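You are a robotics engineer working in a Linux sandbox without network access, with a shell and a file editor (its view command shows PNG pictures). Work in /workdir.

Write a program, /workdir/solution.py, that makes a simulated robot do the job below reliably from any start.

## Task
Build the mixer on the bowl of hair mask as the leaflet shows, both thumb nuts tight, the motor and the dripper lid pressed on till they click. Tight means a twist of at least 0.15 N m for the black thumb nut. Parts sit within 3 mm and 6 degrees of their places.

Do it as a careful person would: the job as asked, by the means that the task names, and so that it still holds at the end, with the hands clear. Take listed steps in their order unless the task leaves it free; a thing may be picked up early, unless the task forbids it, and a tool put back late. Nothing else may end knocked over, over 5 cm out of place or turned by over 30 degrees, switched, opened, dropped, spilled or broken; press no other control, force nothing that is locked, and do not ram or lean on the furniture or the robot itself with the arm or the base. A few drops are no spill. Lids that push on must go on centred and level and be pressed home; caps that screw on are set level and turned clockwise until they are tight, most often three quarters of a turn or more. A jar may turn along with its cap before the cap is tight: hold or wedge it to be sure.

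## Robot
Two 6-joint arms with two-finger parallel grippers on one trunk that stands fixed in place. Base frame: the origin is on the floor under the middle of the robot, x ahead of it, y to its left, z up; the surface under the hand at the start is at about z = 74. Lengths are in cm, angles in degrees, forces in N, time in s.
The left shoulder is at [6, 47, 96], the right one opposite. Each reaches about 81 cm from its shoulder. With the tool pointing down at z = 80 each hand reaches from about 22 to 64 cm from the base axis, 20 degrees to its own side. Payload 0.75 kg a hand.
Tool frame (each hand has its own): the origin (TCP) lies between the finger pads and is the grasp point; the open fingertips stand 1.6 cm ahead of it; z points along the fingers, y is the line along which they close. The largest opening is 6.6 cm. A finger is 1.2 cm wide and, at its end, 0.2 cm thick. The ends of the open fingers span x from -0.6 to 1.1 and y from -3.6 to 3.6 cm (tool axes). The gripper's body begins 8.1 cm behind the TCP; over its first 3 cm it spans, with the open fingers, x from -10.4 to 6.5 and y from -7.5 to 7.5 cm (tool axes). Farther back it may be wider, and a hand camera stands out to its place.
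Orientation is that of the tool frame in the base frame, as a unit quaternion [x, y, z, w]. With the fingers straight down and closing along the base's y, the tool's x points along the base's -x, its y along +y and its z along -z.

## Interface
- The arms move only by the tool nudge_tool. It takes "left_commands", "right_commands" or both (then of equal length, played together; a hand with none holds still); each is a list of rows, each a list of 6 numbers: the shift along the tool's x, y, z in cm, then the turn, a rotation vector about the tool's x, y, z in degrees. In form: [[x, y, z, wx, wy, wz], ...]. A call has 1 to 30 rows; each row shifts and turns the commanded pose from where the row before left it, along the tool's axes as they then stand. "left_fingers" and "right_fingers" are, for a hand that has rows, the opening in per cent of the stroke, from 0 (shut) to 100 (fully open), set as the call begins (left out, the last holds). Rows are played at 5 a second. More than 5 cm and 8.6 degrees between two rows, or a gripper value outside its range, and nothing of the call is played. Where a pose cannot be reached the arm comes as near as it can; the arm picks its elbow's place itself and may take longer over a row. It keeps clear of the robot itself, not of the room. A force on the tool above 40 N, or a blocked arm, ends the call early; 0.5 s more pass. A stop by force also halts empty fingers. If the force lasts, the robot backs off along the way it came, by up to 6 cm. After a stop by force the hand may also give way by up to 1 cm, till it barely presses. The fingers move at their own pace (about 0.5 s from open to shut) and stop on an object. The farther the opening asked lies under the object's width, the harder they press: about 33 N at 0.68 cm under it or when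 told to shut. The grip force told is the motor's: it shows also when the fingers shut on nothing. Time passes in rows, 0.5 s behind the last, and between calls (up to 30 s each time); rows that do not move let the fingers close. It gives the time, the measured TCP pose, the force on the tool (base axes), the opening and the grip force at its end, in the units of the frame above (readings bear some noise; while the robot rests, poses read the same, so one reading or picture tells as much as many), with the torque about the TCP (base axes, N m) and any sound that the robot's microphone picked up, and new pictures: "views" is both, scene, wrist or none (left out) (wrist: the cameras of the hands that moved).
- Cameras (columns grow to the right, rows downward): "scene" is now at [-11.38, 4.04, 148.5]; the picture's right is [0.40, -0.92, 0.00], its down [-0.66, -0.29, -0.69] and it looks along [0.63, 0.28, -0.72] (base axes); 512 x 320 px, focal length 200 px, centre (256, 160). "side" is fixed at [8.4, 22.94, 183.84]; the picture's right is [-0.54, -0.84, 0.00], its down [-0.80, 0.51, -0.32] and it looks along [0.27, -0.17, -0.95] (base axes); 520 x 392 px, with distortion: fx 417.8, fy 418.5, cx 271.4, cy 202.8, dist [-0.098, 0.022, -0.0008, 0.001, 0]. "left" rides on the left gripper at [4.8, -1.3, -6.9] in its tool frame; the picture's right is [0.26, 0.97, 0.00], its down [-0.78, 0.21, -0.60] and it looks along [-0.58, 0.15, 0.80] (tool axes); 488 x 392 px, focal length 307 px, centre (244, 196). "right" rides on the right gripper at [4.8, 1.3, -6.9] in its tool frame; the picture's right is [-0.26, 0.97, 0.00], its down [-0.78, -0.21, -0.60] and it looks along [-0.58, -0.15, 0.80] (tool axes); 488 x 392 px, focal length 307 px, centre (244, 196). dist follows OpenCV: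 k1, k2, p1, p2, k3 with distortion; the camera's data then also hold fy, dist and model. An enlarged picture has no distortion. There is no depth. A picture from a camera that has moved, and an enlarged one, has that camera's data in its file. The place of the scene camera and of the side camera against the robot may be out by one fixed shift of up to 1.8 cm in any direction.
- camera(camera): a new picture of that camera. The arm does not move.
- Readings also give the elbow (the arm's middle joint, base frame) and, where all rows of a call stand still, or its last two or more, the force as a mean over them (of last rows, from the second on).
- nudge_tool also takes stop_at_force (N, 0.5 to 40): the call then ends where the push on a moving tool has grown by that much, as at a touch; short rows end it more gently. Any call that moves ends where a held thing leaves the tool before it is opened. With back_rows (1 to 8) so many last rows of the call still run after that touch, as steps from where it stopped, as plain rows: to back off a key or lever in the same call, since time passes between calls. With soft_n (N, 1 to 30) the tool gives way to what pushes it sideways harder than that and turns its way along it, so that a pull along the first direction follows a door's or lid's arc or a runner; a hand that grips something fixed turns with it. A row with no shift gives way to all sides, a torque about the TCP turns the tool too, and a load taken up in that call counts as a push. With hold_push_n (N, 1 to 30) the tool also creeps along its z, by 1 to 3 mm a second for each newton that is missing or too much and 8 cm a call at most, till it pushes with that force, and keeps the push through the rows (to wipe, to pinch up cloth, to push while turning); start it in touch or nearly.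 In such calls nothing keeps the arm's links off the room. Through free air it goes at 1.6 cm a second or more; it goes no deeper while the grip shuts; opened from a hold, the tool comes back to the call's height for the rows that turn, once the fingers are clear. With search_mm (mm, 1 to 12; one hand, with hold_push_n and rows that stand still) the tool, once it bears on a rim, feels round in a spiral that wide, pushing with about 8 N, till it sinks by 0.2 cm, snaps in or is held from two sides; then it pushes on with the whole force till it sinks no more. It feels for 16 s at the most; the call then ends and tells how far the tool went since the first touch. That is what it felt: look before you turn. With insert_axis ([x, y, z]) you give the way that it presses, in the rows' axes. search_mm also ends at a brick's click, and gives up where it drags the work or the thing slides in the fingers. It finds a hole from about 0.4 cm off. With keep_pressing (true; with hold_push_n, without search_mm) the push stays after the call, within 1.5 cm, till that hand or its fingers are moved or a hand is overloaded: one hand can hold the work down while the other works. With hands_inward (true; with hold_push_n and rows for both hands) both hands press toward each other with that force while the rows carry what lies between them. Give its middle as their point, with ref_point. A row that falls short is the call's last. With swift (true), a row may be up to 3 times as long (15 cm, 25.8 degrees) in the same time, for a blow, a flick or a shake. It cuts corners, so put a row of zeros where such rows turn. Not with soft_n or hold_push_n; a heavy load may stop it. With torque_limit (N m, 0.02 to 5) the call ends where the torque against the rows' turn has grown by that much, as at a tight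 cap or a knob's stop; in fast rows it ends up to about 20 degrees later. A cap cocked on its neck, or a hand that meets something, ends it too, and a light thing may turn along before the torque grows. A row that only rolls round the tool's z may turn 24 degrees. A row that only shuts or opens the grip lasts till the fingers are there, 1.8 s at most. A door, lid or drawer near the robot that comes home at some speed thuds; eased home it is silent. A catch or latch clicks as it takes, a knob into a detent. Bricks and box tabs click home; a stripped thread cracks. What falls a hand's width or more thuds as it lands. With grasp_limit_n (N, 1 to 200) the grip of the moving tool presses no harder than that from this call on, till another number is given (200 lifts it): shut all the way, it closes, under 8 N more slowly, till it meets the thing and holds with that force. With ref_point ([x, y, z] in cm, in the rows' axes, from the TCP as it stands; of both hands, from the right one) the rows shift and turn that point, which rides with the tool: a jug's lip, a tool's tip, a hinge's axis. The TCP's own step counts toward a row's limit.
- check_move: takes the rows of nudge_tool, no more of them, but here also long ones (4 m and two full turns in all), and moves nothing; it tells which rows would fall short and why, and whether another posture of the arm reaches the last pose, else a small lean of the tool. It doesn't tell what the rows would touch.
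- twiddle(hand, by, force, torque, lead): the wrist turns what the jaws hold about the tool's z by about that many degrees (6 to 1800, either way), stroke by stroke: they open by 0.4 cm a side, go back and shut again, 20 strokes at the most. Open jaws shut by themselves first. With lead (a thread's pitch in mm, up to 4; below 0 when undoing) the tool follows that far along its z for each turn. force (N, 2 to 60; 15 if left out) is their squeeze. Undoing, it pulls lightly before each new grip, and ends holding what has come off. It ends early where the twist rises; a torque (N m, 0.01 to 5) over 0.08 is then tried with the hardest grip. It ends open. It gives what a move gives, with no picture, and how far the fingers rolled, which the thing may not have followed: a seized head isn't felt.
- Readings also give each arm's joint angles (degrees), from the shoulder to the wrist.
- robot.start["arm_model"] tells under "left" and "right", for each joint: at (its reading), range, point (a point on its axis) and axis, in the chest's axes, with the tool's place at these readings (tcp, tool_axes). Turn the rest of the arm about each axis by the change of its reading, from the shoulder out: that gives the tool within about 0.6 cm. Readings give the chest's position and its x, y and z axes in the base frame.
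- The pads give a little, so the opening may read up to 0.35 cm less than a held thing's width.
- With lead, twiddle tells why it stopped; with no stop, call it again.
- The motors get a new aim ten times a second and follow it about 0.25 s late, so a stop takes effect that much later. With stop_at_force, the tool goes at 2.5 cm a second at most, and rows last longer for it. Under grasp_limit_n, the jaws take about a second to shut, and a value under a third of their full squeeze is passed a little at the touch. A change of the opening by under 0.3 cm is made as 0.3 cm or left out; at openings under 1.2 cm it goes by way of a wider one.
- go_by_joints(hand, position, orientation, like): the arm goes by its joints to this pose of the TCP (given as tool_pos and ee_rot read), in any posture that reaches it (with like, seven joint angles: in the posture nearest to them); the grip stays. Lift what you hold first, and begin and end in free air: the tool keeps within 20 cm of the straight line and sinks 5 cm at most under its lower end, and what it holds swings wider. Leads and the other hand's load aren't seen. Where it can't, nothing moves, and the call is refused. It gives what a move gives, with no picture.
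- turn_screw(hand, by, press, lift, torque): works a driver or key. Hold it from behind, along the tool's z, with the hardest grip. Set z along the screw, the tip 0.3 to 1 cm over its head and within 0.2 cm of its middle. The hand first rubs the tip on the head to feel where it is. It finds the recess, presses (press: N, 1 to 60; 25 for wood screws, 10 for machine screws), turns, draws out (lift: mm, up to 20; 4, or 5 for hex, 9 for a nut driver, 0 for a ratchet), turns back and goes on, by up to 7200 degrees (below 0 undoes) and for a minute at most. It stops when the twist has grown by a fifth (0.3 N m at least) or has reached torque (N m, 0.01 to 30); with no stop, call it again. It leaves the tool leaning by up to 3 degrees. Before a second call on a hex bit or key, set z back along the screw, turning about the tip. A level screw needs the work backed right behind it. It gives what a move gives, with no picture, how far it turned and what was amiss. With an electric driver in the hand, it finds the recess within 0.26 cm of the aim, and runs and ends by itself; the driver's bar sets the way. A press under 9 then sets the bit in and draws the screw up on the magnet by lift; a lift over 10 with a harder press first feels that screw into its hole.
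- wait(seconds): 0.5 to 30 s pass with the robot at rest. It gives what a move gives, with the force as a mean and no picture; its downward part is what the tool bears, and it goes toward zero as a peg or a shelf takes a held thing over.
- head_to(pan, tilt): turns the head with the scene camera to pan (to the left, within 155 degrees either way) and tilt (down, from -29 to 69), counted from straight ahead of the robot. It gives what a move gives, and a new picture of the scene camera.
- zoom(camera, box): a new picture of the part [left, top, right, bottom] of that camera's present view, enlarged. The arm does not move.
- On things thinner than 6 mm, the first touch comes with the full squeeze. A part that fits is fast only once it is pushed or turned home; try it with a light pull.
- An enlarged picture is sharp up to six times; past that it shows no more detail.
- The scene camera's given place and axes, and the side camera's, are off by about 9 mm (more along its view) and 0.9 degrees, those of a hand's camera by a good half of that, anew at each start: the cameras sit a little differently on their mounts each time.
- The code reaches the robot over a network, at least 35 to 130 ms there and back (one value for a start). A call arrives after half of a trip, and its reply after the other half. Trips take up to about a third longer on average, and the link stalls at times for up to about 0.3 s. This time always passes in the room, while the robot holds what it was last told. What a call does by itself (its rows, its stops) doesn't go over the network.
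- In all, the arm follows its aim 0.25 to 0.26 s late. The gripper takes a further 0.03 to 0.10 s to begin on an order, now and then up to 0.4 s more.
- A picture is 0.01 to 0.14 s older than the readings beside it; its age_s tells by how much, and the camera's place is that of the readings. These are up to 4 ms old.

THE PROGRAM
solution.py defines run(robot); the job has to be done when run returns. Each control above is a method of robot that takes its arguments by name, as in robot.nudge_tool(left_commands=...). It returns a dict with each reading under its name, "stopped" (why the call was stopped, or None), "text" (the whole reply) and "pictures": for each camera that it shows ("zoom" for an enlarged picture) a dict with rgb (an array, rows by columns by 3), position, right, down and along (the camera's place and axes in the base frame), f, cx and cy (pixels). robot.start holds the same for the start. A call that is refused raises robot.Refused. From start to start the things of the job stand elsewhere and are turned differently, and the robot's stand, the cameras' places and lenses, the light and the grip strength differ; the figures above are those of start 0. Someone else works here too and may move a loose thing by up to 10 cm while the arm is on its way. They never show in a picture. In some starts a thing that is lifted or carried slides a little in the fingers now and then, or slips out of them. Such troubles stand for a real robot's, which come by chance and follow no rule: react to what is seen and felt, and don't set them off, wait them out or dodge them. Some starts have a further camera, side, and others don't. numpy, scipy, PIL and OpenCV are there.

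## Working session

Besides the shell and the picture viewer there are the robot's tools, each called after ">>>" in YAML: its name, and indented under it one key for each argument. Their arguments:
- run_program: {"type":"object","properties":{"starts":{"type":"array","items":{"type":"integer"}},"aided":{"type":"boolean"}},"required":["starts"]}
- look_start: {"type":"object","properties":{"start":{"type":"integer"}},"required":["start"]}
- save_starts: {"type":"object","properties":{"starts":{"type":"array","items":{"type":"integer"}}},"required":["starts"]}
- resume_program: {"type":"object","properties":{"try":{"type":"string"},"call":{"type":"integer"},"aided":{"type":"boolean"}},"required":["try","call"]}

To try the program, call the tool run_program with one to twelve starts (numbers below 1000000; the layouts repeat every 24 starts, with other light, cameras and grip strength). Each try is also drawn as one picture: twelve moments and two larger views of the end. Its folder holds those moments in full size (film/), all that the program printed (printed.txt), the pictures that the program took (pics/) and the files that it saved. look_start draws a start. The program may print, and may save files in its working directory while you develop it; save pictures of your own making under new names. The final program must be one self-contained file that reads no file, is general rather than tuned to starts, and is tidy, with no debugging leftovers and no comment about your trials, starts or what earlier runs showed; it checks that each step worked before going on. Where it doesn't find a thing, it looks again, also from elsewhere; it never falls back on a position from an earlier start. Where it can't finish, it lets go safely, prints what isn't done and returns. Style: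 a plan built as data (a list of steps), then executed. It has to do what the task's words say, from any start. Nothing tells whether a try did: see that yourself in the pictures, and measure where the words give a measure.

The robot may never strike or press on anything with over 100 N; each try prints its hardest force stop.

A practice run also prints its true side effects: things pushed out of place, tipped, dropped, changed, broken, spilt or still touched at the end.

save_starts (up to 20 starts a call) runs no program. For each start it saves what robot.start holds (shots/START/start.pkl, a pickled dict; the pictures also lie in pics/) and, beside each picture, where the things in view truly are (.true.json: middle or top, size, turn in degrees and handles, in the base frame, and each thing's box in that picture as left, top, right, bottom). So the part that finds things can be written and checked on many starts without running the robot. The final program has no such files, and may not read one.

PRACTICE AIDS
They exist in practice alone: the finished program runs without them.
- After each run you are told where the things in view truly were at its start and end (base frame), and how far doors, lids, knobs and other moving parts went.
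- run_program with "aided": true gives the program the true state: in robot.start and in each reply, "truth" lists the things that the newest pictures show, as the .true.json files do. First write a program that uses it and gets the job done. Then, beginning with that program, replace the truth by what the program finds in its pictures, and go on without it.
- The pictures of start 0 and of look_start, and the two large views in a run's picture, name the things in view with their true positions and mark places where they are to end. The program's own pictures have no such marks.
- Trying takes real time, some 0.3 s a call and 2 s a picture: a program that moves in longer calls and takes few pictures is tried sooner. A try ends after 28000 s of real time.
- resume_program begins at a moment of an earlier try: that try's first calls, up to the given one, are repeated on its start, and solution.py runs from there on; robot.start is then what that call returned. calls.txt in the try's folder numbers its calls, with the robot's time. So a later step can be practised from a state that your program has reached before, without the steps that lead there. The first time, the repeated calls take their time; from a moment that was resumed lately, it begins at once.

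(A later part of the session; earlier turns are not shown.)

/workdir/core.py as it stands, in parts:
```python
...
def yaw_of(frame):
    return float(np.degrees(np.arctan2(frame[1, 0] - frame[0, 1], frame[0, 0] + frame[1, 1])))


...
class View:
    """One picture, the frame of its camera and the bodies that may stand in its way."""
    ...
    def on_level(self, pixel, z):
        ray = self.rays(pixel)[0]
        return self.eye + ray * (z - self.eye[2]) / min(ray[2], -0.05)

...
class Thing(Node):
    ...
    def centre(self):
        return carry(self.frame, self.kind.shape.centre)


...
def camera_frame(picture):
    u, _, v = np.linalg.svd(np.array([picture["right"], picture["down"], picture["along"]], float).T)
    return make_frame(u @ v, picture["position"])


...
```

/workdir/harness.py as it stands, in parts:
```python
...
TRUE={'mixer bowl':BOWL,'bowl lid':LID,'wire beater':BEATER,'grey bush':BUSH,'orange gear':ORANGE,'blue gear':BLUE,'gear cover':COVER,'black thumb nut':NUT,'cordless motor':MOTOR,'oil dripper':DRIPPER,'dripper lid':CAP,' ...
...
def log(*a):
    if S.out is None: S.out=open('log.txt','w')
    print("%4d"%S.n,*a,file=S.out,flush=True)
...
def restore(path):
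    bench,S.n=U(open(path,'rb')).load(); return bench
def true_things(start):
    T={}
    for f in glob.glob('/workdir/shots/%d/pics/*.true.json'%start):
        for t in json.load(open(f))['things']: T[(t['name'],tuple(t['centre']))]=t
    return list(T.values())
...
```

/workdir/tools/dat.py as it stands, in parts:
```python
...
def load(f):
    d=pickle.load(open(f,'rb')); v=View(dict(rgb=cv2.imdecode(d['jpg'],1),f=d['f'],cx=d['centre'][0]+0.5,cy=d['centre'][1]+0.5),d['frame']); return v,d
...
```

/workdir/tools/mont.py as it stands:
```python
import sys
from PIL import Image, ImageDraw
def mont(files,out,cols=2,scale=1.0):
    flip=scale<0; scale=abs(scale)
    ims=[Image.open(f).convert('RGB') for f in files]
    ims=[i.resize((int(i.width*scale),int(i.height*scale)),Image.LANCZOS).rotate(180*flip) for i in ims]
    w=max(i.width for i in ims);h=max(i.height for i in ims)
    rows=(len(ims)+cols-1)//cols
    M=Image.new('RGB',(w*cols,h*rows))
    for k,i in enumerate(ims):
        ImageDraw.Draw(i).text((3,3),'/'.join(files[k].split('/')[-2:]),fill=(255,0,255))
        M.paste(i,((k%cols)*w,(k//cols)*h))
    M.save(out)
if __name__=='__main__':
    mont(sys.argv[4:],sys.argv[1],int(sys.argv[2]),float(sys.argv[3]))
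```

```bash
cd /workdir; cat src/k_fit.py; cat harness.py
```

```text
# ---------------------------------------------------------------- fitting a part

PROBES = np.vstack([ring(0.12, 4, 45), ring(0.22, 8), ring(0.34, 8, 22)])
STEP_DOWN = 0.45
THREAD = 0.72       # how far above its seat a nut takes the thread
PITCH = 0.1
NUT_DEPTH = TIP + 0.85
NUT_GAP = 3.6
SWING = 156.0       # how far the hand rolls to either side in a stroke
TIGHT = 0.25        # readings of the twist, which hold some friction too
WELL_TIGHT = 0.36


def seat_error(thing, seat):
    """How far a part is from a frame in the room: sideways, upward and in angle."""
    miss = inverse(seat) @ thing.frame
    return length(miss[:2, 3]), float(miss[2, 3]), max(tilt_of(miss), abs(yaw_of(miss)) * thing.kind.keyed)


def check_seat(bench, arm, thing, proud=0.0):
    """Makes sure that a part sits where it belongs, or at most so much higher."""
    def sits():
        aside, above, angle = seat_error(thing, thing.parent.frame @ thing.seat)
        return aside < 0.35 and above < proud + 0.3 and angle < 6

    bench.look(arm, thing.parent)
    if not (bench.look(arm, thing) and sits()):
        bench.inspect(arm, thing, 2)
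        if not sits():
            raise Mishap(f"the {thing.kind.name} does not sit right")


class Descent:
    """The way of a held part down on to its seat."""

    def __init__(self, bench, arm, step, seat):
        self.bench, self.arm, self.step, self.seat = bench, arm, step, seat
        self.thing, self.base = arm.load, bench.fitted[step.base]
        self.aside = np.zeros(2)

    def tool(self, height):
        place = self.base.frame @ self.seat @ shift(z=height)
        if self.step.guide:
            shaft = self.bench.fitted[self.step.guide].frame
            top = carry(shaft, (0, 0, min(carry(inverse(shaft), place[:3, 3])[2], BEATER.shape.hull[:, 2].max())))
            place = shift(*(top - place[:3, 3])[:2] * np.clip((height - 0.6) / (self.step.entry - 1.2), 0, 1)) @ place
        return shift(*self.aside) @ place @ inverse(self.thing.local)

    @property
    def height(self):
        return seat_error(self.thing, self.base.frame @ self.seat)[1]

    def hover(self, height, within=0.04):
        self.arm.glide(self.tool(height))
        self.arm.settle(self.tool(height), self.thing.local[:3, 3], within)

    def line_up(self):
        bench, arm = self.bench, self.arm
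        self.hover(self.step.entry + 2.0, 0.1)
        check_load(bench, arm)
        if bench.look(arm, self.base, [t for t in bench.fitted.values() if t is not self.base]) == 0:
            raise Lost(self.base)
        if np.isinf(strain(arm.solve(self.tool(0)))) or length(difference(self.tool(self.step.entry + 2.0), arm.frame)[:3]) > 2:
            raise Mishap(f"the {self.thing.kind.name} is not over its place")
        self.hover(self.step.entry + 0.3)

    def sink(self, height):
        """Goes down toward a height, and tells whether the way was free."""
        if self.arm.glide(self.tool(height), 0.15, free=False):
            raise Mishap(f"the {self.thing.kind.name} was stopped on its way down")
        return self.height - height < (0.25 if self.arm.push > 5.5 else 0.8)

    def feel_down(self, end=0.0):
        """Lowers the part step by step. Where it is held up, lifts it a little and tries again a hair to the side."""
        probes, aim = list(PROBES), self.height
        while self.height > end + 0.15:
            aim = max(min(aim, self.height) - STEP_DOWN, min(end - 0.2, aim - 0.15))
            if not self.sink(aim):
                aim = self.height
                if aim < end + 0.28:
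                    break
                self.arm.glide(self.tool(aim + 0.3), 0.3, free=False)
                if not probes:
                    self.arm.glide(self.tool(self.step.entry + 1), 0.3, free=False)
                    raise Mishap(f"the {self.thing.kind.name} does not go on")
                self.aside = probes.pop(0)
                self.arm.settle(self.tool(aim + 0.2), self.thing.local[:3, 3], 0.04, 2)

    def release(self):
        self.arm.glide(self.tool(self.height), 0.2, free=False)
        sunk = min(self.height, 0)
        let_go(self.arm, parent=self.base)
        self.thing.local = shift(z=-sunk) @ self.thing.local
        self.arm.glide(self.arm.frame @ shift(z=-BACK), 0.4, free=False)


def lay(descent):
    descent.line_up()
    descent.feel_down()
    descent.sink(-0.25)
    descent.release()


def press_till_click(arm, tool, point, forces):
    """Presses down harder and harder, unless the fingers slip. Tells whether a click was heard."""
    def clicked():
        return "snap" in arm.heard or "click" in arm.heard

    for force in forces:
        if clicked() or arm.frame[2, 3] < tool[2, 3] - 0.6 or arm.press(tool, -UP, force, point):
            break
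    return clicked()


def snap_on(descent):
    arm, thing = descent.arm, descent.thing
    descent.line_up()
    arm.heard = ""
    descent.feel_down(0.12)
    thing.clicked = press_till_click(arm, descent.tool(0.1), thing.local[:3, 3], (10, 15, 19, 23, 26, 29))
    descent.release()


def press_home(bench, step):
    """Presses a part that has not clicked yet with the fingertips, from above."""
    thing = bench.fitted[step.base]
    if not thing.clicked:
        bench.inspect(bench.left, thing)
        gap, top = thing.kind.face
        holds = np.array([shift(0.34 + 0.5 * np.sign(pitch), 0, TIP + 0.3) @ turn(1, 180 + pitch) @ shift(z=-top) @ SPINS
                          for pitch in (0, 12, -12, 24, -24)])
        arm, hold, width = easiest(bench, thing, Grips(holds, np.full(5, gap - 2 * LEEWAY), np.array([0, 0.3, 0.3, 0.8, 0.8])))
        reach_for(bench, arm, thing, hold, width)
        arm.heard, tool = "", arm.frame @ shift(z=0.3)
        thing.clicked = press_till_click(arm, tool, (0, 0, TIP), (8, 20, 26, 30, 33, 36, 40, 45))
        arm.glide(tool @ shift(z=-BACK), 0.3, free=False)
        check_seat(bench, arm, thing)
        if not thing.clicked:
            raise Mishap(f"no click of the {thing.kind.name} was heard")


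def tighten(arm):
    """Bears down and turns on in small steps while the twist grows. Gives the greatest twist."""
    twists = [0.0]
    while arm.rolled < SWING + 10 and twists[-1] < WELL_TIGHT and (len(twists) < 6 or max(twists[-4:]) > max(twists[:-4]) + 0.04):
        arm.play([[0, 0, float(np.clip((11 - arm.push) / 35, -0.1, 0.2)), 0, 0, 0], [0, 0, 0, 0, 0, 3], STILL, STILL])
        twists.append(arm.twist)
    arm.aim = arm.joints
    return max(twists)


def over_nut(arm, nut, height):
    """The posture in which the hand takes a nut on its stud, rolled back for a stroke."""
    joints = arm.solve(nut.parent.frame @ nut.seat @ shift(z=height + NUT_DEPTH) @ turn(1, 180))
    return np.r_[joints[:5], -arm.mirror * SWING]


def stroke(arm, nut, tool, height):
    """Turns a nut as far as the wrist goes, or till it is tight. Gives its new height and the twist."""
    arm.press(tool, -UP, 7, PAD)
    twist = 0.0
    for _ in range(12):
        if twist < TIGHT and arm.rolled < SWING - 5 and arm.roll(SWING - arm.rolled, 24 if height > 0.3 else 7, torque_limit=0.1):
            twist = tighten(arm)
    return max(height - PITCH * (arm.rolled + SWING) / 360, 0), twist


def leave_nut(arm, nut, height):
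    nut.local = nut.seat @ shift(z=height)
    arm.follow([np.r_[over_nut(arm, nut, height)[:5], arm.joints[5]]], 0.3, 2, False, gap=NUT_GAP)


def start_nut(descent):
    """Sets a nut on its stud, gives it a first turn, and lets go only if it is seen to be on the stud."""
    bench, arm, nut = descent.bench, descent.arm, descent.thing
    descent.seat = descent.seat @ turn(2, SWING + arm.rolled)
    arm.roll(-SWING - arm.rolled)
    descent.line_up()
    descent.sink(THREAD - 0.1)
    height, _ = stroke(arm, nut, descent.tool(THREAD), THREAD)
    check_load(bench, arm)
    bench.look(arm, descent.base, bench.all(COVER))
    if seat_error(nut, descent.base.frame @ nut.seat)[0] > 0.22:
        arm.glide(shift(z=2) @ arm.frame, 0.2, free=False)
        raise Mishap("the thumb nut has missed its stud")
    arm.load = None
    nut.attach(descent.base, nut.seat, doubt((0.1, 0.1, 0.3), 2.0))
    leave_nut(arm, nut, height)
    withdraw(arm, NUT_GAP)


def tighten_nut(bench, step):
    """Runs a nut down its stud stroke by stroke, and turns it tight."""
    nut, twist = bench.fitted[step.base], 0.0
    arm = min(bench.arms, key=lambda arm: strain(over_nut(arm, nut, BACK)))
    bench.park(arm.mate)
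    bench.travel(arm, over_nut(arm, nut, BACK), NUT_GAP)
    bench.look(arm, nut.parent, bench.all(COVER))
    if not bench.look(arm, nut):
        bench.inspect(arm, nut)
        bench.travel(arm, over_nut(arm, nut, BACK), NUT_GAP)
    height = float(np.clip((nut.local - nut.seat)[2, 3], 0, THREAD))
    arm.glide(arm.tool_at(over_nut(arm, nut, height)), 0.3)
    for _ in range(12):
        tool = arm.tool_at(over_nut(arm, nut, height))
        arm.settle(tool, PAD, 0.08, 2)
        arm.fingers(0)
        if not 1.6 < arm.gap < 2.5:
            break
        height, twist = stroke(arm, nut, tool, height)
        leave_nut(arm, nut, height)
        if twist >= TIGHT:
            break
        arm.roll(-SWING - arm.rolled)
    withdraw(arm, NUT_GAP)
    nut.loosen((0.02, 0.02, 0.3), 0.1)
    nut.parent.loosen((0.1, 0.1, 0.01), (0.1, 0.1, 4))
    check_seat(bench, arm, nut)
    if twist < TIGHT:
        raise Mishap("the thumb nut does not get tight")


def lid_askew(bench):
    """How far the lid is turned on the bowl. The bowl's own turn shows in the beaters' hubs, through the glass."""
    bowl, lid, arm = bench.bowl, bench.fitted["lid"], bench.left
    bench.inspect(arm, bench.fitted["cover"])
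    slip = np.zeros(Belief.SIZE)
    slip[bowl.slot][5], slip[lid.slot][5] = 2.5, -2.5
    bench.belief.cov += np.outer(slip, slip)
    for _ in bench.tour(arm, carry(bowl.frame, 3 * UP), 26, 2, 22):
        bench.look(arm, lid, [bench.fitted["cover"]])
        view = bench.snap(arm, bench.all(BEATER))
        for beater in bench.all(BEATER):
            beater.attach(bowl, shift(*beater.seat[:3, 3]) @ turn(2, yaw_of(beater.local)), doubt(0.02, (2, 2, 30)))
            bench.measure(arm, view, beater, 0.28)
    return yaw_of(inverse(lid.seat) @ lid.local)


def square_lid(bench, step):
    """Tightening drags the lid round on the bowl; takes what stands on it and turns it back."""
    lid, handle = bench.fitted["lid"], bench.fitted[step.base]
    for attempt in range(4):
        if abs(lid_askew(bench)) < (2.5 if handle.kind is COVER and attempt < 2 else 4):
            return
        if attempt < 3:
            arm, hold, width = easiest(bench, handle, grips_of(handle.kind))
            reach_for(bench, arm, handle, hold, width)
            arm.fingers(0)
            goal = bench.bowl.frame @ lid.seat @ inverse(lid.frame) @ arm.frame
            arm.glide(goal, 0.1, free=False)
            arm.settle(goal, PAD, 0.08, 1)
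            withdraw(arm, opening(width))
            lid.attach(bench.bowl, lid.seat, doubt((0.15, 0.15, 0.05), (0.3, 0.3, 3.0)))
    raise Mishap("the lid stays askew")


"""Development wrappers: logging, overlays, checkpoints."""
import sys,os,time,pickle,io,json,glob
sys.path.insert(0,'/workdir')
import core
from core import *
np.set_printoptions(precision=2,suppress=True,linewidth=200)
KINDS={k.name:k for k in vars(core).values() if isinstance(k,Kind)}
TRUE={'mixer bowl':BOWL,'bowl lid':LID,'wire beater':BEATER,'grey bush':BUSH,'orange gear':ORANGE,'blue gear':BLUE,'gear cover':COVER,'black thumb nut':NUT,'cordless motor':MOTOR,'oil dripper':DRIPPER,'dripper lid':CAP,'red drip pin':PIN}
class S: n=0; robot=None; out=None; truth=[]; pic=0; save="runs" in os.getcwd(); t0=time.time()
def log(*a):
    if S.out is None: S.out=open('log.txt','w')
    print("%4d"%S.n,*a,file=S.out,flush=True)
S.seen={}
core.print=lambda *a: (log('MISHAP',*a),print(*a))
def watch(truth):
    for t in truth:
        if t['name'] in ('cordless motor','mixer bowl','oil dripper','dripper lid','red drip pin','gear cover','bowl lid','blue gear'):
            o=S.seen.get(t['name'])
            if o is None or length(np.subtract(o['centre'],t['centre']))>0.25 or abs(wrap(o['yaw']-t['yaw']))>4:
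                if o is not None and o['centre'][2]<79 and t['centre'][2]<79: log('  moved',t['name'],o['centre'],o['yaw'],'->',t['centre'],t['yaw'])
                S.seen[t['name']]=t
class Spy:
    def __init__(s,robot): s.r=robot; s.start=robot.start; s.Refused=robot.Refused; S.robot=s
    def __getattr__(s,name):
        def f(**k):
            S.n+=1
            try: r=getattr(s.r,name)(**k)
            except s.Refused as e: log('REFUSED',name,str(e)[:200]); raise
            if r.get('truth'): S.truth=r['truth']+(S.truth if k.get('camera')=='scene' and name=='zoom' else []); watch(r['truth'])
            extra=[l for l in r['text'].split('\n') if l and not l.startswith(('left_','right_','left joints','right joints','time_s','chest','head pan','zoom','scene','picture','stops so far','taken'))]
            if r['stopped'] or (extra and name not in('zoom',)): log('   !',name,r['stopped'] or '',[e[:220] for e in extra if e!=r['stopped']])
            return r
        return f
def overlay(view,shape,frames,name):
    out=[view.outline(shape,T,500)[1] for T in frames]; px=np.vstack(out)
    if not len(px): return
    lo,hi=np.maximum(px.min(0)-25,0).astype(int),np.minimum(px.max(0)+25,view.size).astype(int)
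    k=400/max(hi-lo); im=cv2.resize(view.rgb[lo[1]:hi[1],lo[0]:hi[0]],None,fx=k,fy=k,interpolation=cv2.INTER_CUBIC)
    im=(255*(im/255.)**0.75).astype(np.uint8)
    for P,c in zip(out,[(255,0,255),(0,255,255)]):
        for p in P[::1 if c[0] else 3]:
            x,y=(p-lo+0.5)*k-0.5; cv2.circle(im,(int(x*8),int(y*8)),7,c,-1,cv2.LINE_AA,3)
    os.makedirs('m',exist_ok=True); cv2.imwrite('m/%04d_%s.jpg'%(S.n,name.replace(' ','')),im[::-1,::-1,::-1])
def true_of(thing):
    c=[t for t in S.truth if TRUE.get(t['name']) is thing.kind]
    return min(c,key=lambda t:length(thing.centre-t['centre'])) if c else None
def wrap_(owner,name,after=None,before=None):
    old=getattr(owner,name)
    def new(*a,**k):
        if before: before(*a,**k)
        r=old(*a,**k)
        if after: after(r,*a,**k)
        return r
    setattr(owner,name,new)
def on_match(fit,bench,view,kind,frame,unsure):
    d=difference(fit.frame,frame,kind.shape.centre)
    S.last='%s score %.2f seen %d step %s chi %.0f'%(kind.name,fit.score,fit.seen,d,d@np.linalg.solve(unsure,d))
    if kind.name=='fingers': log('  m',S.last)
    elif S.save: overlay(view,kind.shape,[fit.frame,frame],kind.name)
def on_measure(r,bench,arm,view,thing,*a):
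    if r is None: return
    t=true_of(thing)
    log('  m' if r else '  m FAIL',arm.side[0],S.last,*(['true',thing.centre-t['centre'],'tilt %.1f/%d'%(tilt_of(thing.frame),t['tilt'])] if t else []))
wrap_(Bench,'match',on_match); wrap_(Bench,'measure',on_measure)
wrap_(Bench,'route',lambda r,b,arm,goal,gap=None: log(' travel',arm.side,goal.round(),'short %.1f'%r[1]))
wrap_(Arm,'settle',lambda r,arm,goal,point=(0,0,0),*a,**k: log('  settle',difference(arm.frame,goal,point)))
wrap_(Arm,'fingers',lambda r,arm,gap,**k: log('  fingers',arm.side,gap,'->',arm.gap,arm.reply[arm.side+'_grip_force']))
wrap_(core.Descent,'sink',lambda r,d,h: log('  sink to %.2f at %.2f'%(h,d.height),'aside',d.aside,'off',difference(d.arm.frame,d.tool(d.height),d.thing.local[:3,3]),'F',d.arm.reply[d.arm.side+'_force'],'gap',d.arm.gap))
def pitch(hold): return round(float(np.degrees(np.arctan2(-hold[0,2],-hold[2,2]))))
wrap_(core,'pick',before=lambda b,arm,thing,hold,width,lift: log('PICK',arm.side,thing.kind.name,'pitch',pitch(hold),'w',width,'at',thing.centre))
wrap_(core,'stage',before=lambda b,arm,frame: log('STAGE',arm.side,frame[:3,3]))
wrap_(core,'hand_over',before=lambda b,arm,o: log('PASS',arm.side,[pitch(h) for h,w in o]))
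wrap_(core.Descent,'line_up',before=lambda d: log('FIT',d.arm.side,d.step.name,'pitch',pitch(d.arm.load.local)))
wrap_(core,'put_down',before=lambda b,arm: log('PUT DOWN',arm.side))
wrap_(core,'search',before=lambda b,t: log('SEARCH',t.kind.name))
wrap_(core,'check_seat',lambda r,b,arm,t,*a: log('SEAT',t.kind.name,np.array(seat_error(t,t.parent.frame@t.seat))))
def on_look_for(r,b,camera,view,things,found):
    for thing in things:
        t=true_of(thing); sc=np.array([s.score for s in found if s.kind is thing.kind][:3])
        if thing.missing and len(things)>1 and camera is not b.head and not (sc>0.2).any(): continue
        log('  spot',thing.kind.name,*(['MISSING'] if thing.missing else [thing.centre,'tilt %d'%tilt_of(thing.frame)]+(['true',thing.centre-t['centre'],t['tilt']] if t else [])),sc)
        if thing.missing and len(things)==1 and S.save: cv2.imwrite('m/%04d_miss_%s.jpg'%(S.n,thing.kind.name.replace(' ','')),view.rgb[:,:,::-1])
wrap_(core,'look_for',on_look_for)
wrap_(core,'identify',lambda r,b,arm,t: log('IDENT',t.kind.name,t.centre,'tilt %d'%tilt_of(t.frame),*(['true',t.centre-true_of(t)['centre'],true_of(t)['tilt']] if true_of(t) else [])))
def yaws(): return [(t['name'],t['yaw']) for t in S.truth if t['name'] in('mixer bowl','bowl lid')]
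wrap_(core,'lid_askew',lambda r,b: log('ASKEW %.1f bowl %.1f lid %.1f'%(r,yaw_of(b.bowl.frame),yaw_of(b.fitted['lid'].frame)),yaws()))
wrap_(core,'fetch_nearer',before=lambda b,t: log('FETCH NEARER',t.kind.name))
wrap_(core,'seat_error',lambda r,t,seat: log('  nut off',np.array(r)) if t.kind is NUT and t.parent in t.belief.nodes[:6] and r[1]<1 else 0)
def hook(step):
    act=step.action
    def action(b,s):
        log('STEP',s.name); act(b,s); b.done.add(s.name); checkpoint(b,s.name)
    step.action=action
for _s in PLAN: hook(_s)
def resume(robot,path,upto=None):
    robot=Spy(robot); b=restore('/workdir/runs/'+path+'.pkl'); log('undone',execute(b,PLAN[:upto])); return b
os.makedirs('m',exist_ok=True) if S.save else 0
class P(pickle.Pickler):
    def persistent_id(s,o):
        if isinstance(o,Kind): return o.name
        if isinstance(o,Spy): return 'robot'
class U(pickle.Unpickler):
    def persistent_load(s,i): return S.robot if i=='robot' else KINDS[i]
def checkpoint(bench,tag):
    os.makedirs('ck',exist_ok=True)
    for a in bench.arms: a.reply={k:v for k,v in a.reply.items() if k!='pictures'}
    with open('ck/%s.pkl'%tag,'wb') as f: P(f).dump((bench,S.n))
    log('CHECKPOINT',tag,'call',S.n,'real %.0f cpu %.0f'%(time.time()-S.t0,time.process_time()),'robot',bench.left.reply['time_s'])
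def restore(path):
    bench,S.n=U(open(path,'rb')).load(); return bench
def true_things(start):
    T={}
    for f in glob.glob('/workdir/shots/%d/pics/*.true.json'%start):
        for t in json.load(open(f))['things']: T[(t['name'],tuple(t['centre']))]=t
    return list(T.values())
def _before_follow(arm,path,*a,**k): S.f0=(arm.joints.copy(),arm.aim.copy(),arm.droop.copy())
def _after_follow(r,arm,path,pace=1.0,rest=1,free=True,**k):
    with open('servo.jsonl','a') as f: f.write(json.dumps(dict(n=S.n,side=arm.side,q0=S.f0[0].tolist(),a0=S.f0[1].tolist(),droop=S.f0[2].tolist(),path=np.array(path).tolist(),aim=arm.aim.tolist(),q=arm.joints.tolist(),free=free,pace=pace,rest=rest,load=arm.load.kind.name if arm.load else None,t=arm.reply['time_s'],stop=bool(r)))+'\n')
def rejoin(b,run,n):
    """Arms' state as it was after call n of a run."""
    S.n=n
    for a in b.arms: a.note(S.robot.start)
    for l in open('/workdir/runs/%s/servo.jsonl'%run):
        d=json.loads(l)
        if d['n']<=n:
            a=b.left if d['side']=='left' else b.right; a.aim=np.array(d['aim']); a.droop=np.array(d['droop'])
def tr(*names): return [(t['name'][-5:],t['centre'],t['yaw'],t['tilt']) for t in S.truth if t['name'] in names and t['centre'][2]>78]
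wrap_(Arm,'roll',lambda r,arm,d,*a,**k: log('  roll %.0f at %.0f T %.2f F %.0f'%(d,arm.rolled,arm.twist,arm.push),*tr('bowl lid','black thumb nut')) if d>0 else 0)
wrap_(Arm,'press',lambda r,arm,goal,way,force,*a,**k: log('  press',force,'F',arm.reply[arm.side+'_force'],'at',difference(arm.frame,goal)))
_t=core.tighten
def _tighten(arm):
    old=arm.play
    def play(*a,**k): r=old(*a,**k); log('   tighten at %.0f T %.2f F %.0f'%(arm.rolled,arm.twist,arm.push),*tr('bowl lid')); return r
    arm.play=play
    try: return _t(arm)
    finally: del arm.play
core.tighten=_tighten
```

```bash
cd /workdir; cat tools/seg.sh tools/mis.sh; bash tools/mis.sh 041 2>/dev/null | cut -c1-200 | sed -n 1,140p
```

```text
#!/bin/bash
# seg.sh run start from to
grep -v -e "m fingers" -e "stops so far" /workdir/runs/$1_start$2/log.txt | awk -v a=$3 -v b=$4 '$1>=a && $1<=b' | cut -c1-${W:-170}
#!/bin/bash
for d in /workdir/runs/$1_start*; do echo "== ${d##*_}: $(grep CHECKPOINT $d/log.txt | tail -1 | cut -c1-90)"; grep -e MISHAP -e Traceback $d/log.txt | sed 's/MISHAP //; s/is not where it was thought to be/LOST/; s/ the / /g' | awk '{n=$1; $1=""; if($0==p){c++} else {if(p)printf "%s%s%s;", pn, p, (c>1?" x"c:""); p=$0; pn=n; c=1}} END{printf "%s%s%s\n", pn, p, (c>1?" x"c:"")}' | cut -c1-${W:-900}; done
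== start25:  337 CHECKPOINT orange gear 2 call 337 real 1204 cpu 139 robot 609.5
104 beater 2: beater LOST;347 blue gear: blue gear LOST x2;439 blue gear: blue gear is not to be found;470 blue gear: blue gear LOST;535 blue gear: blue gear is not to be found x4;744 Not done: blue g
== start27:  660 CHECKPOINT bush 1 call 660 real 4538 cpu 1790 robot 2669.6
126 beater 2: beater LOST;195 beater 2: beater is not to be found;225 beater 2: beater LOST;296 beater 2: beater is not to be found;361 beater 2: beater LOST;439 bowl within reach, with beaters out of
== start29:  883 CHECKPOINT dripper lid clicked call 883 real 3056 cpu 266 robot 1515.7
99 beater 2: beater LOST;1027 drip pin: drip pin does not go on x2;1154 drip pin: drip pin is not over its place;1181 drip pin: drip pin LOST x4;1351 drip pin: drip pin is not to be found;1365 Not don
== start30:  779 CHECKPOINT motor clicked call 779 real 2935 cpu 213 robot 1400.5
202 bush 1: bush LOST;263 bush 2: bush LOST;787 dripper: no way to get at dripper x8;877 Not done: dripper, dripper lid, dripper lid clicked, drip pin, lid still square
== start32:  504 CHECKPOINT cover call 504 real 1557 cpu 159 robot 876.8
118 beater 2: beater LOST;328 orange gear 1: orange gear LOST;533 thumb nut 1: thumb nut LOST;555 thumb nut 1: no way to get at thumb nut x7;701 Not done: thumb nut 1, thumb nut 1 tight, thumb nut 2, 
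== start33:  910 CHECKPOINT dripper lid clicked call 910 real 3304 cpu 219 robot 1614.2
122 beater 2: beater LOST;415 cover: cover LOST;929 drip pin: fingers did not get drip pin;960 drip pin: drip pin can't be made out in hand;964 drip pin: right arm was stopped on its way;973 drip pin:
== start34:  886 CHECKPOINT dripper lid clicked call 886 real 3540 cpu 352 robot 1672.6
118 beater 2: beater LOST;1041 drip pin: drip pin does not go on x3;1297 drip pin: drip pin LOST;1368 drip pin: drip pin is not to be found;1389 drip pin: drip pin LOST;1430 drip pin: no way to get at
== start35:  888 CHECKPOINT lid still square call 888 real 3430 cpu 371 robot 1666.2
68 beater 1: beater LOST;277 orange gear 1: orange gear LOST;560 thumb nut 2: thumb nut LOST;890 The mixer is built.
== start36: 1100 CHECKPOINT lid still square call 1100 real 3268 cpu 206 robot 1796.5
187 bush 1: bush LOST;266 bush 2: fingers did not get bush x3;422 orange gear 2: orange gear LOST;1102 The mixer is built.
== start37:  582 CHECKPOINT thumb nut 1 tight call 582 real 2161 cpu 230 robot 1091.5
113 beater 2: beater LOST;471 thumb nut 1: no way to get at thumb nut;591 thumb nut 2: no way to get at thumb nut x8;676 Not done: thumb nut 2, thumb nut 2 tight, thumb nut 1 still tight, lid square o
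== start38: 1341 CHECKPOINT lid still square call 1341 real 5395 cpu 222 robot 2164.6
105 beater 2: beater LOST;247 bush 2: bush LOST;400 orange gear 2: orange gear was stopped on its way down;984 drip pin: fingers did not get drip pin;1129 drip pin: drip pin does not go on x2;1342 The
== start39: 1167 CHECKPOINT lid still square call 1167 real 4179 cpu 333 robot 2058.2
118 beater 2: beater LOST;579 thumb nut 1 tight: thumb nut does not get tight;810 motor: fingers did not get motor;812 motor: no free way for right arm;1019 drip pin: fingers did not get drip pin;1032
```

```bash
cd /workdir; bash tools/seg.sh 041 36 236 268; ls runs/041_start36/m | awk -F_ '$1>=240 && $1<=270'; ls runs/041_start36 runs/041_start36/film
```

```text
 236   sink to -0.35 at 0.29 aside [0. 0.] off [ 0.24 -0.12  0.   -0.38 -0.73  0.26] F [-3.0, 2.1, 8.8] gap 2.05
 238   settle [ 0.02 -0.02 -0.03  0.08 -0.03 -0.19]
 239   sink to -0.16 at 0.42 aside [0.08 0.08] off [ 0.21 -0.12  0.   -0.16 -0.44  0.02] F [5.9, -4.9, 9.9] gap 2.05
 242   settle [ 0.01  0.   -0.23  0.08 -0.03 -0.09]
 243   sink to -0.06 at 0.14 aside [-0.08  0.08] off [-0.03 -0.05 -0.   -0.32 -0.15  0.01] F [-2.0, 1.6, 1.6] gap 2.05
 244   sink to -0.25 at 0.10 aside [-0.08  0.08] off [ 0.02 -0.05 -0.   -0.1  -0.22  0.04] F [-17.3, 10.0, -0.8] gap 2.05
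 246   fingers left 3.2 -> 3.15 0.1
 248   m l lid score 0.52 seen 210 step [-0.12  0.03  0.02 -0.12  0.04  0.29] chi 5 true [ 0.35 -0.53  0.09] tilt 0.3/0
 249   m l bush score 0.72 seen 230 step [ 0.09 -0.11 -0.15 -0.2   0.02 -0.04] chi 1 true [ 0.25 -0.46  0.18] tilt 0.3/0
 249 SEAT bush [0.02 0.1  0.12]
 249 CHECKPOINT bush 1 call 249 real 904 cpu 113 robot 427.9
 249 STEP bush 2
 249  travel left [34. 24. 69.  1. 87. -0.] short -0.1
 251   m l lid score 0.63 seen 371 step [-0.03  0.02 -0.    0.15  0.02  0.19] chi 1 true [ 0.33 -0.52  0.09] tilt 0.3/0
 251   m l bush score 0.86 seen 142 step [ 0.03 -0.01 -0.08 -0.01 -0.05 -0.03] chi 0 true [ 0.24 -0.45  0.18] tilt 0.3/0
 251   m l beater score 0.55 seen 42 step [ 0.19 -0.01 -0.5  -0.26 -0.1   0.14] chi 14 true [ 0.37 -0.51  0.06] tilt 0.3/1
 251   m l beater score 0.69 seen 49 step [ 0.01 -0.03 -0.02  0.05  0.04  0.13] chi 1 true [ 0.37 -0.42  0.03] tilt 0.3/0
 251  travel left [-15.  14. 108.  -3.  73. -17.] short -0.2
 253   spot bush [38.8  57.09 75.11] tilt 90 true [ 0.6  -0.41  0.11] 90 [0.48 0.48 0.32]
 254  travel left [-51.  27.  95.  28.  96. -31.] short -0.0
 256   m l bush score 0.67 seen 248 step [ 0.02  0.01 -0.1   0.   -0.   -0.  ] chi 0 true [ 0.62 -0.39  0.05] tilt 90.0/90
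 256   m l bush score 0.70 seen 230 step [-0.01 -0.06  0.12  0.11 -0.41 -0.05] chi 1 true [ 0.59 -0.41  0.24] tilt 89.9/90
 256   m FAIL l bush score 0.22 seen 212 step [-0.16  0.59 -0.07  1.17 -0.55  1.42] chi 2 true [ 0.82 -0.63 -0.24] tilt 5.9/90
 256   m FAIL l bush score 0.33 seen 206 step [ -0.1    0.52   0.2   -0.39 -14.26   1.22] chi 4 true [ 0.82 -0.63 -0.24] tilt 5.9/90
 256   m FAIL l bush score 0.31 seen 268 step [-0.05  0.17 -0.12 -9.39  9.15 -8.99] chi 3 true [ 0.71 -0.38 -0.06] tilt 34.4/90
 256   m l bush score 0.35 seen 170 step [ 0.01 -0.06 -0.14  1.    2.93 -1.34] chi 0 true [ 0.69 -0.4  -0.13] tilt 32.1/90
 256   m l bush score 0.67 seen 248 step [ 0.02  0.01 -0.1   0.   -0.   -0.  ] chi 0 true [ 0.62 -0.39  0.05] tilt 90.0/90
 256   m l bush score 0.70 seen 230 step [-0.01 -0.06  0.12  0.11 -0.41 -0.05] chi 1 true [ 0.59 -0.41  0.24] tilt 89.9/90
 256 IDENT bush [38.79 57.09 75.24] tilt 89 true [ 0.59 -0.41  0.24] 90
 256 PICK left bush pitch 45 w 2.2 at [38.79 57.09 75.24]
 256  travel left [-41.  41.  98.  32.  78.  24.] short -0.4
 258   m l bush score 0.71 seen 282 step [ 0.02  0.03 -0.1  -0.    0.02  0.06] chi 3 true [ 0.61 -0.34  0.22] tilt 89.9/90
 262   settle [ 0.24  1.17  0.87  1.   -1.7   0.66]
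 264   fingers left 0 -> 0.0 24.6
 265   fingers left 3.2 -> 3.19 0.1
 266 MISHAP bush 2: the fingers did not get the bush
 266 STEP bush 2
 267  travel left [25. 32. 56. 15. 96. 23.] short -0.1
0248_lid.jpg
0249_bush.jpg
0251_beater.jpg
0251_bush.jpg
0251_lid.jpg
0256_bush.jpg
0258_bush.jpg
0269_beater.jpg
0269_bush.jpg
0269_lid.jpg
runs/041_start36:
calls.txt
ck
film
film.png
log.txt
m
pics
printed.txt
solution.py

runs/041_start36/film:
00_0s.png
01_71s.png
02_134s.png
03_227s.png
04_322s.png
05_474s.png
06_637s.png
07_898s.png
08_1050s.png
09_1296s.png
10_1523s.png
11_1806s.png
```

```bash
cd /workdir; bash tools/seg.sh 041 38 378 402
```

```text
 378   settle [-0.04 -0.01 -0.08  0.08 -0.01 -0.07]
 379   moved cordless motor [54.0, -24.7, 77.0] 178.0 -> [54.0, -24.7, 77.0] 164.0
 380   moved cordless motor [54.0, -24.7, 77.0] 164.0 -> [53.6, -24.6, 77.0] 158.0
 380   fingers right 0 -> 1.65 33.0
 382   m r orange gear score 0.64 seen 318 step [-0.01 -0.01  0.08 -0.07  0.24  0.82] chi 1 true [0.14 0.09 0.06] tilt 0.5/1
 382  travel right [ 55.  60.  34.  13.  42. 167.] short -0.2
 384 FIT right orange gear 2 pitch -45
 388   settle [-0.09  0.   -0.43 -0.01  0.05  0.24]
 389   m r orange gear score 0.68 seen 316 step [-0.   -0.01  0.03 -0.11 -0.1   0.24] chi 0 true [-0.24  0.11  0.2 ] tilt 0.1/0
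 390   m r lid score 0.56 seen 217 step [-0.03 -0.01  0.13  0.12  0.06  0.17] chi 3 true [-0.23  0.11  0.09] tilt 0.2/0
 394   settle [-0.02  0.03 -0.05 -0.13 -0.2  -0.14]
 395   sink to 1.40 at 1.28 aside [0. 0.] off [-0.04 -0.01 -0.    0.13 -0.1   0.26] F [1.2, 2.3, 3.5] gap 1.64
 396   sink to 0.83 at 0.82 aside [0. 0.] off [-0.05  0.07  0.    0.36  0.1   0.14] F [-13.5, -18.7, 1.8] gap 1.64
 397   sink to 0.37 at 0.69 aside [0. 0.] off [ 0.04  0.19  0.    0.69 -0.11  0.09] F [3.6, 4.4, 4.3] gap 1.64
 398   sink to -0.08 at 0.15 aside [0. 0.] off [ 0.08  0.2   0.    1.04 -0.27 -0.03] F [9.7, 12.3, 6.5] gap 1.64
 399   sink to -0.23 at 0.16 aside [0. 0.] off [-0.    0.16  0.    0.69 -0.11  0.15] F [0.0, -0.2, 4.0] gap 1.64
 400 MISHAP orange gear 2: the orange gear was stopped on its way down
 401   fingers right 0 -> 1.65 32.8
 402 STEP orange gear 2
```

```bash
cd /workdir; sed -n 255,266p runs/041_start36/calls.txt | cut -c1-400; grep -n "^ *\(259\|26[0-6]\)" runs/041_start36/log.txt | cut -c1-200; python3 tools/mont.py v/a.png 2 1 runs/041_start36/film/05_474s.png runs/041_start36/m/0258_bush.jpg; python3 - <<'E'
import json
for l in open('/workdir/runs/041_start36/servo.jsonl') if __import__('os').path.exists('/workdir/runs/041_start36/servo.jsonl') else []:
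    d=json.loads(l)
    if 257<=d['n']<=264: print(d['n'],[round(x,1) for x in d['path'][-1]],[round(x,1) for x in d['q']])
E
```

```text
255 437.5 s nudge_tool
256 437.5 s zoom
257 441.3 s nudge_tool
258 441.3 s zoom
259 442.6 s nudge_tool
260 443.8 s nudge_tool
261 445.1 s nudge_tool
262 446.3 s nudge_tool
263 448.3 s nudge_tool
264 449.7 s nudge_tool
265 451.1 s nudge_tool
266 452.7 s nudge_tool
796: 262   settle [ 0.24  1.17  0.87  1.   -1.7   0.66]
797: 263    ! nudge_tool stopped in row 7 (left hand): the force on the tool passed its limit at 43 N (the readings are from after the stop); the commanded pose is now the measured one ['stops so far:
798: 264    ! nudge_tool  ['stops so far: 1, the hardest at 43 N']
799: 264   fingers left 0 -> 0.0 24.6
800: 265    ! nudge_tool  ['stops so far: 1, the hardest at 43 N']
801: 265   fingers left 3.2 -> 3.19 0.1
802: 266    ! nudge_tool  ['stops so far: 1, the hardest at 43 N']
803: 266 MISHAP bush 2: the fingers did not get the bush
804: 266 STEP bush 2
```

View /workdir/v/a.png

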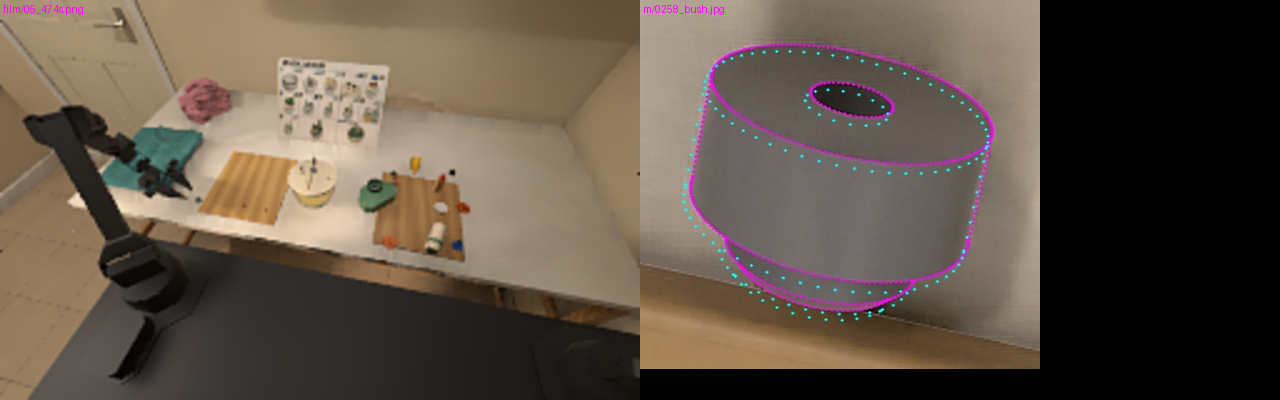

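```bash
cd /workdir; python3 - <<'E'
from harness import *
for s in range(20):
    T=true_things(s)
    print(s,[(t['name'],t['centre'],t.get('size'),t.get('yaw')) for t in T if t['name'] not in TRUE and 'board' not in t['name']])
E
```

```text
0 []
1 []
2 []
3 []
4 []
5 []
6 []
7 []
8 []
9 []
10 []
11 []
12 []
13 []
14 []
15 []
16 []
17 []
18 []
19 []
```

```bash
cd /workdir; ls shots/0/pics; python3 tools/mont.py v/a.png 4 0.8 $(for s in 0 1 2 3 4 5 6 7 8 9 10 11 12 13 14 15 16 17 18 19; do echo shots/$s/pics/000_scene.png; done)
```

```text
000_left.json
000_left.png
000_left.true.json
000_right.json
000_right.png
000_right.true.json
000_scene.json
000_scene.png
000_scene.true.json
000_side.json
000_side.png
000_side.true.json
```

View /workdir/v/a.png

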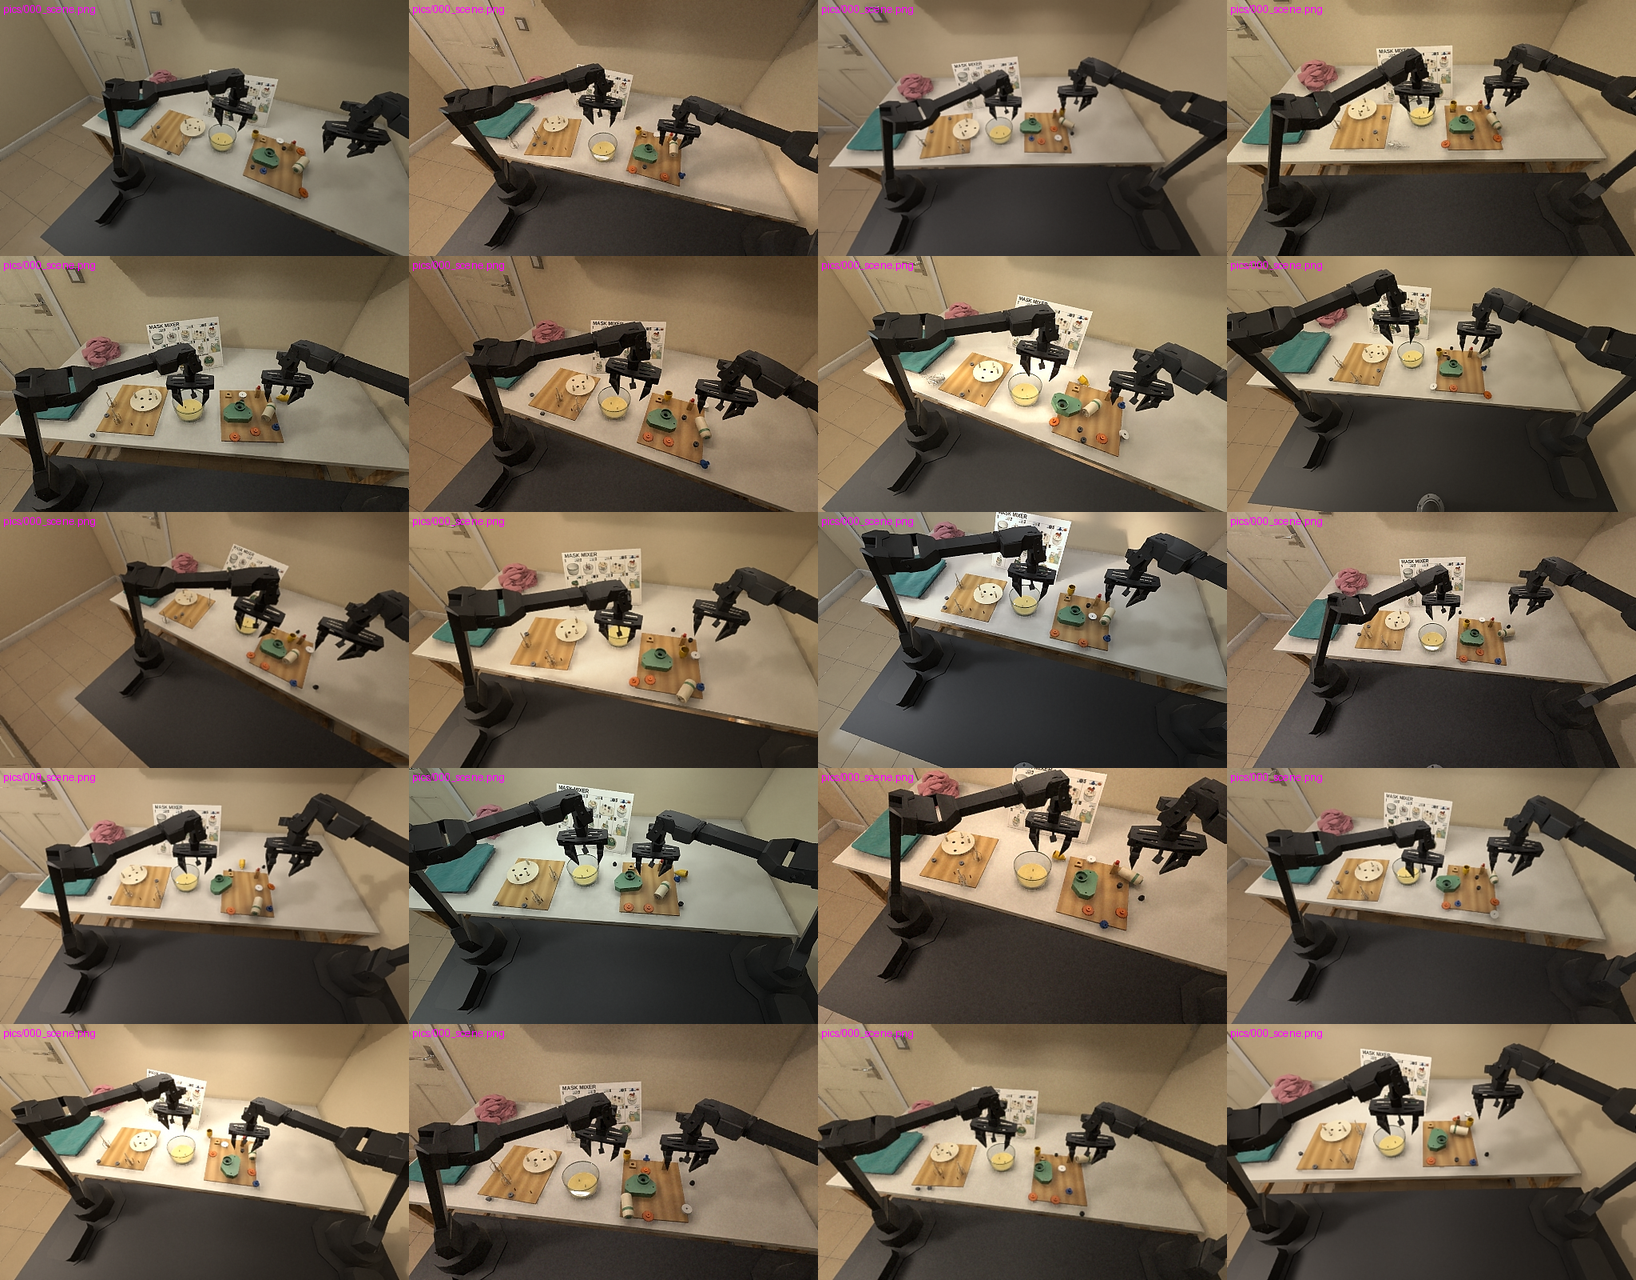

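```bash
cd /workdir; ls mosaics* 2>/dev/null | head -3; cat tools/rev.py; ls runs/041_start36/pics | head -50 | tr '\n' ' '
```

```text
"""review() on the dumped mosaics against the truth."""
from cal import *
for s in map(int,sys.argv[1:]):
    b,v,D,pics=fresh(s); S.truth=D['truth']; S.out=open(f'/workdir/v/rev{s}.txt','w')
    for t in b.things: t.leads=[]; t.false_places=[]
    t0=time.time(); review(b,b.head,v); t0=time.time()-t0
    with open(f'/workdir/v/rev{s}.pkl','wb') as o: P(o).dump(b)
    c=b.all(COVER)[0]; off=c.centre-true_of(c)['centre']; bad=[]
    for t in b.things:
        if t.missing: bad.append('%s MISSING leads %s'%(t.kind.name,np.array(t.leads[:2]).round().tolist()))
        elif t.kind in TRUE.values():
            T=true_of(t)
            if T is None: bad.append('%s notruth %s'%(t.kind.name,t.centre)); continue
            e=t.centre-T['centre']-off
            if length(e[:2])>2.5: bad.append('%s WRONG %s'%(t.kind.name,t.centre))
            elif abs(min(tilt_of(t.frame),180-tilt_of(t.frame))-min(T['tilt'],180-T['tilt']))>20: bad.append('%s tilt %d/%d'%(t.kind.name,tilt_of(t.frame),T['tilt']))
    print(s,'%.0fs'%t0,bad,flush=True)
000_left.json 000_left.png 000_right.json 000_right.png 000_scene.json 000_scene.png 000_side.json 000_side.png 001_scene.json 001_scene.png 007_scene.json 007_scene.png 008_zoom.json 008_zoom.png 009_zoom.json 009_zoom.png 010_zoom.json 010_zoom.png 011_zoom.json 011_zoom.png 012_zoom.json 012_zoom.png 013_zoom.json 013_zoom.png 014_zoom.json 014_zoom.png 015_zoom.json 015_zoom.png 016_zoom.json 016_zoom.png 017_zoom.json 017_zoom.png 018_zoom.json 018_zoom.png 019_zoom.json 019_zoom.png 022_zoom.json 022_zoom.png 025_zoom.json 025_zoom.png 028_zoom.json 028_zoom.png 034_zoom.json 034_zoom.png 037_zoom.json 037_zoom.png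 039_zoom.json 039_zoom.png 043_zoom.json 043_zoom.png 
```

```bash
cd /workdir; cat > tools/towel.py <<'E'
import sys; sys.path.insert(0,'/workdir')
from harness import *
from PIL import Image
ims=[]
for s in (25,27,29,30,32,33,34,35,36,37,38,39):
    d=f'runs/041_start{s}/pics/'
    f=sorted(glob.glob(d+'00[2-9]_scene.json'))[0]; J=json.load(open(f)); J['rgb']=np.array(Image.open(f[:-4]+'png'))[...,:3]
    v=View(J,camera_frame(J))
    r,g,b=np.moveaxis(np.log(v.rgb.astype(np.float32)+6),2,0)
    m=((r-g<-0.35)&(np.abs(b-g)<0.25)).astype(np.uint8)
    n,l,st,_=cv2.connectedComponentsWithStats(m); k=1+st[1:,4].argmax()
    px=np.argwhere(l==k)[:,::-1]
    P=np.array([v.on_level(p,76) for p in px])[:,:2]
    b_=restore(f'runs/041_start{s}/ck/survey of the bench.pkl')
    print(s,st[k],P.min(0),P.max(0),'pegboard',b_.boards[1].centre,'%.0f'%yaw_of(b_.boards[1].frame),'tint',np.median((r-g)[l==k]).round(2),np.median((b-g)[l==k]).round(2), [t.centre[:2].round().tolist() for t in b_.things if t.centre[1]>53])
    ims.append(v.rgb)
cv2.imwrite('v/a.png',np.vstack([np.hstack(ims[i:i+3]) for i in (0,3,6,9)])[:,:,::-1])
E
python3 tools/towel.py
```

```text
25 [   1   93  110   64 3732] [33.95 83.18] [ 68.79 114.66] pegboard [44.51 53.9  75.4 ] -80 tint -0.43 -0.03 [[45.0, 54.0], [52.0, 58.0], [33.0, 62.0], [36.0, 56.0], [30.0, 72.0], [30.0, 72.0]]
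27 [ 71 115  54  38 491] [37.95 79.09] [61.97 91.93] pegboard [51.06 36.81 75.39] -90 tint -0.38 -0.13 []
29 [  12   98  105   61 3061] [33.56 79.2 ] [ 65.82 108.57] pegboard [44.07 51.48 75.38] -89 tint -0.41 -0.07 [[35.0, 67.0], [26.0, 54.0]]
30 [  67  114   79   45 1490] [33.16 81.85] [ 64.4  110.51] pegboard [45.09 52.21 75.35] -91 tint -0.4 -0.09 [[35.0, 72.0], [35.0, 72.0]]
32 [  72  115   78   41 1774] [36.14 77.42] [ 66.68 104.97] pegboard [51.61 59.89 75.33] -89 tint -0.41 -0.11 [[52.0, 60.0], [58.0, 66.0], [43.0, 58.0], [43.0, 58.0], [32.0, 63.0], [32.0, 63.0]]
33 [ 98 140   5   7  16] [41.62 75.77] [44.87 76.86] pegboard [44.43 46.38 75.36] -86 tint -0.37 -0.22 []
34 [  87  109   75   43 1463] [39.38 75.3 ] [ 70.97 103.9 ] pegboard [49.79 47.45 75.38] -90 tint -0.4 -0.09 [[36.0, 59.0], [36.0, 59.0]]
35 [  63  112   92   55 2358] [32.34 66.02] [63.27 94.4 ] pegboard [46.46 38.61 75.4 ] -87 tint -0.4 -0.11 []
36 [  77  102   85   50 2272] [39.4  69.14] [72.98 99.09] pegboard [50.01 42.04 75.39] -90 tint -0.41 -0.07 []
37 [  18  114   64   44 1012] [32.48 89.52] [ 56.97 103.39] pegboard [43.65 47.6  75.39] -91 tint -0.38 -0.17 [[48.0, 53.0]]
38 [  34  109   99   58 2697] [30.25 72.31] [ 61.47 100.3 ] pegboard [44.55 51.34 75.37] -87 tint -0.4 -0.06 [[51.0, 56.0]]
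39 [  66   99   85   49 2497] [40.19 74.22] [ 74.01 104.  ] pegboard [46.87 50.68 75.32] -85 tint -0.44 -0.04 [[49.0, 59.0], [49.0, 59.0], [35.0, 57.0], [35.0, 57.0]]
```

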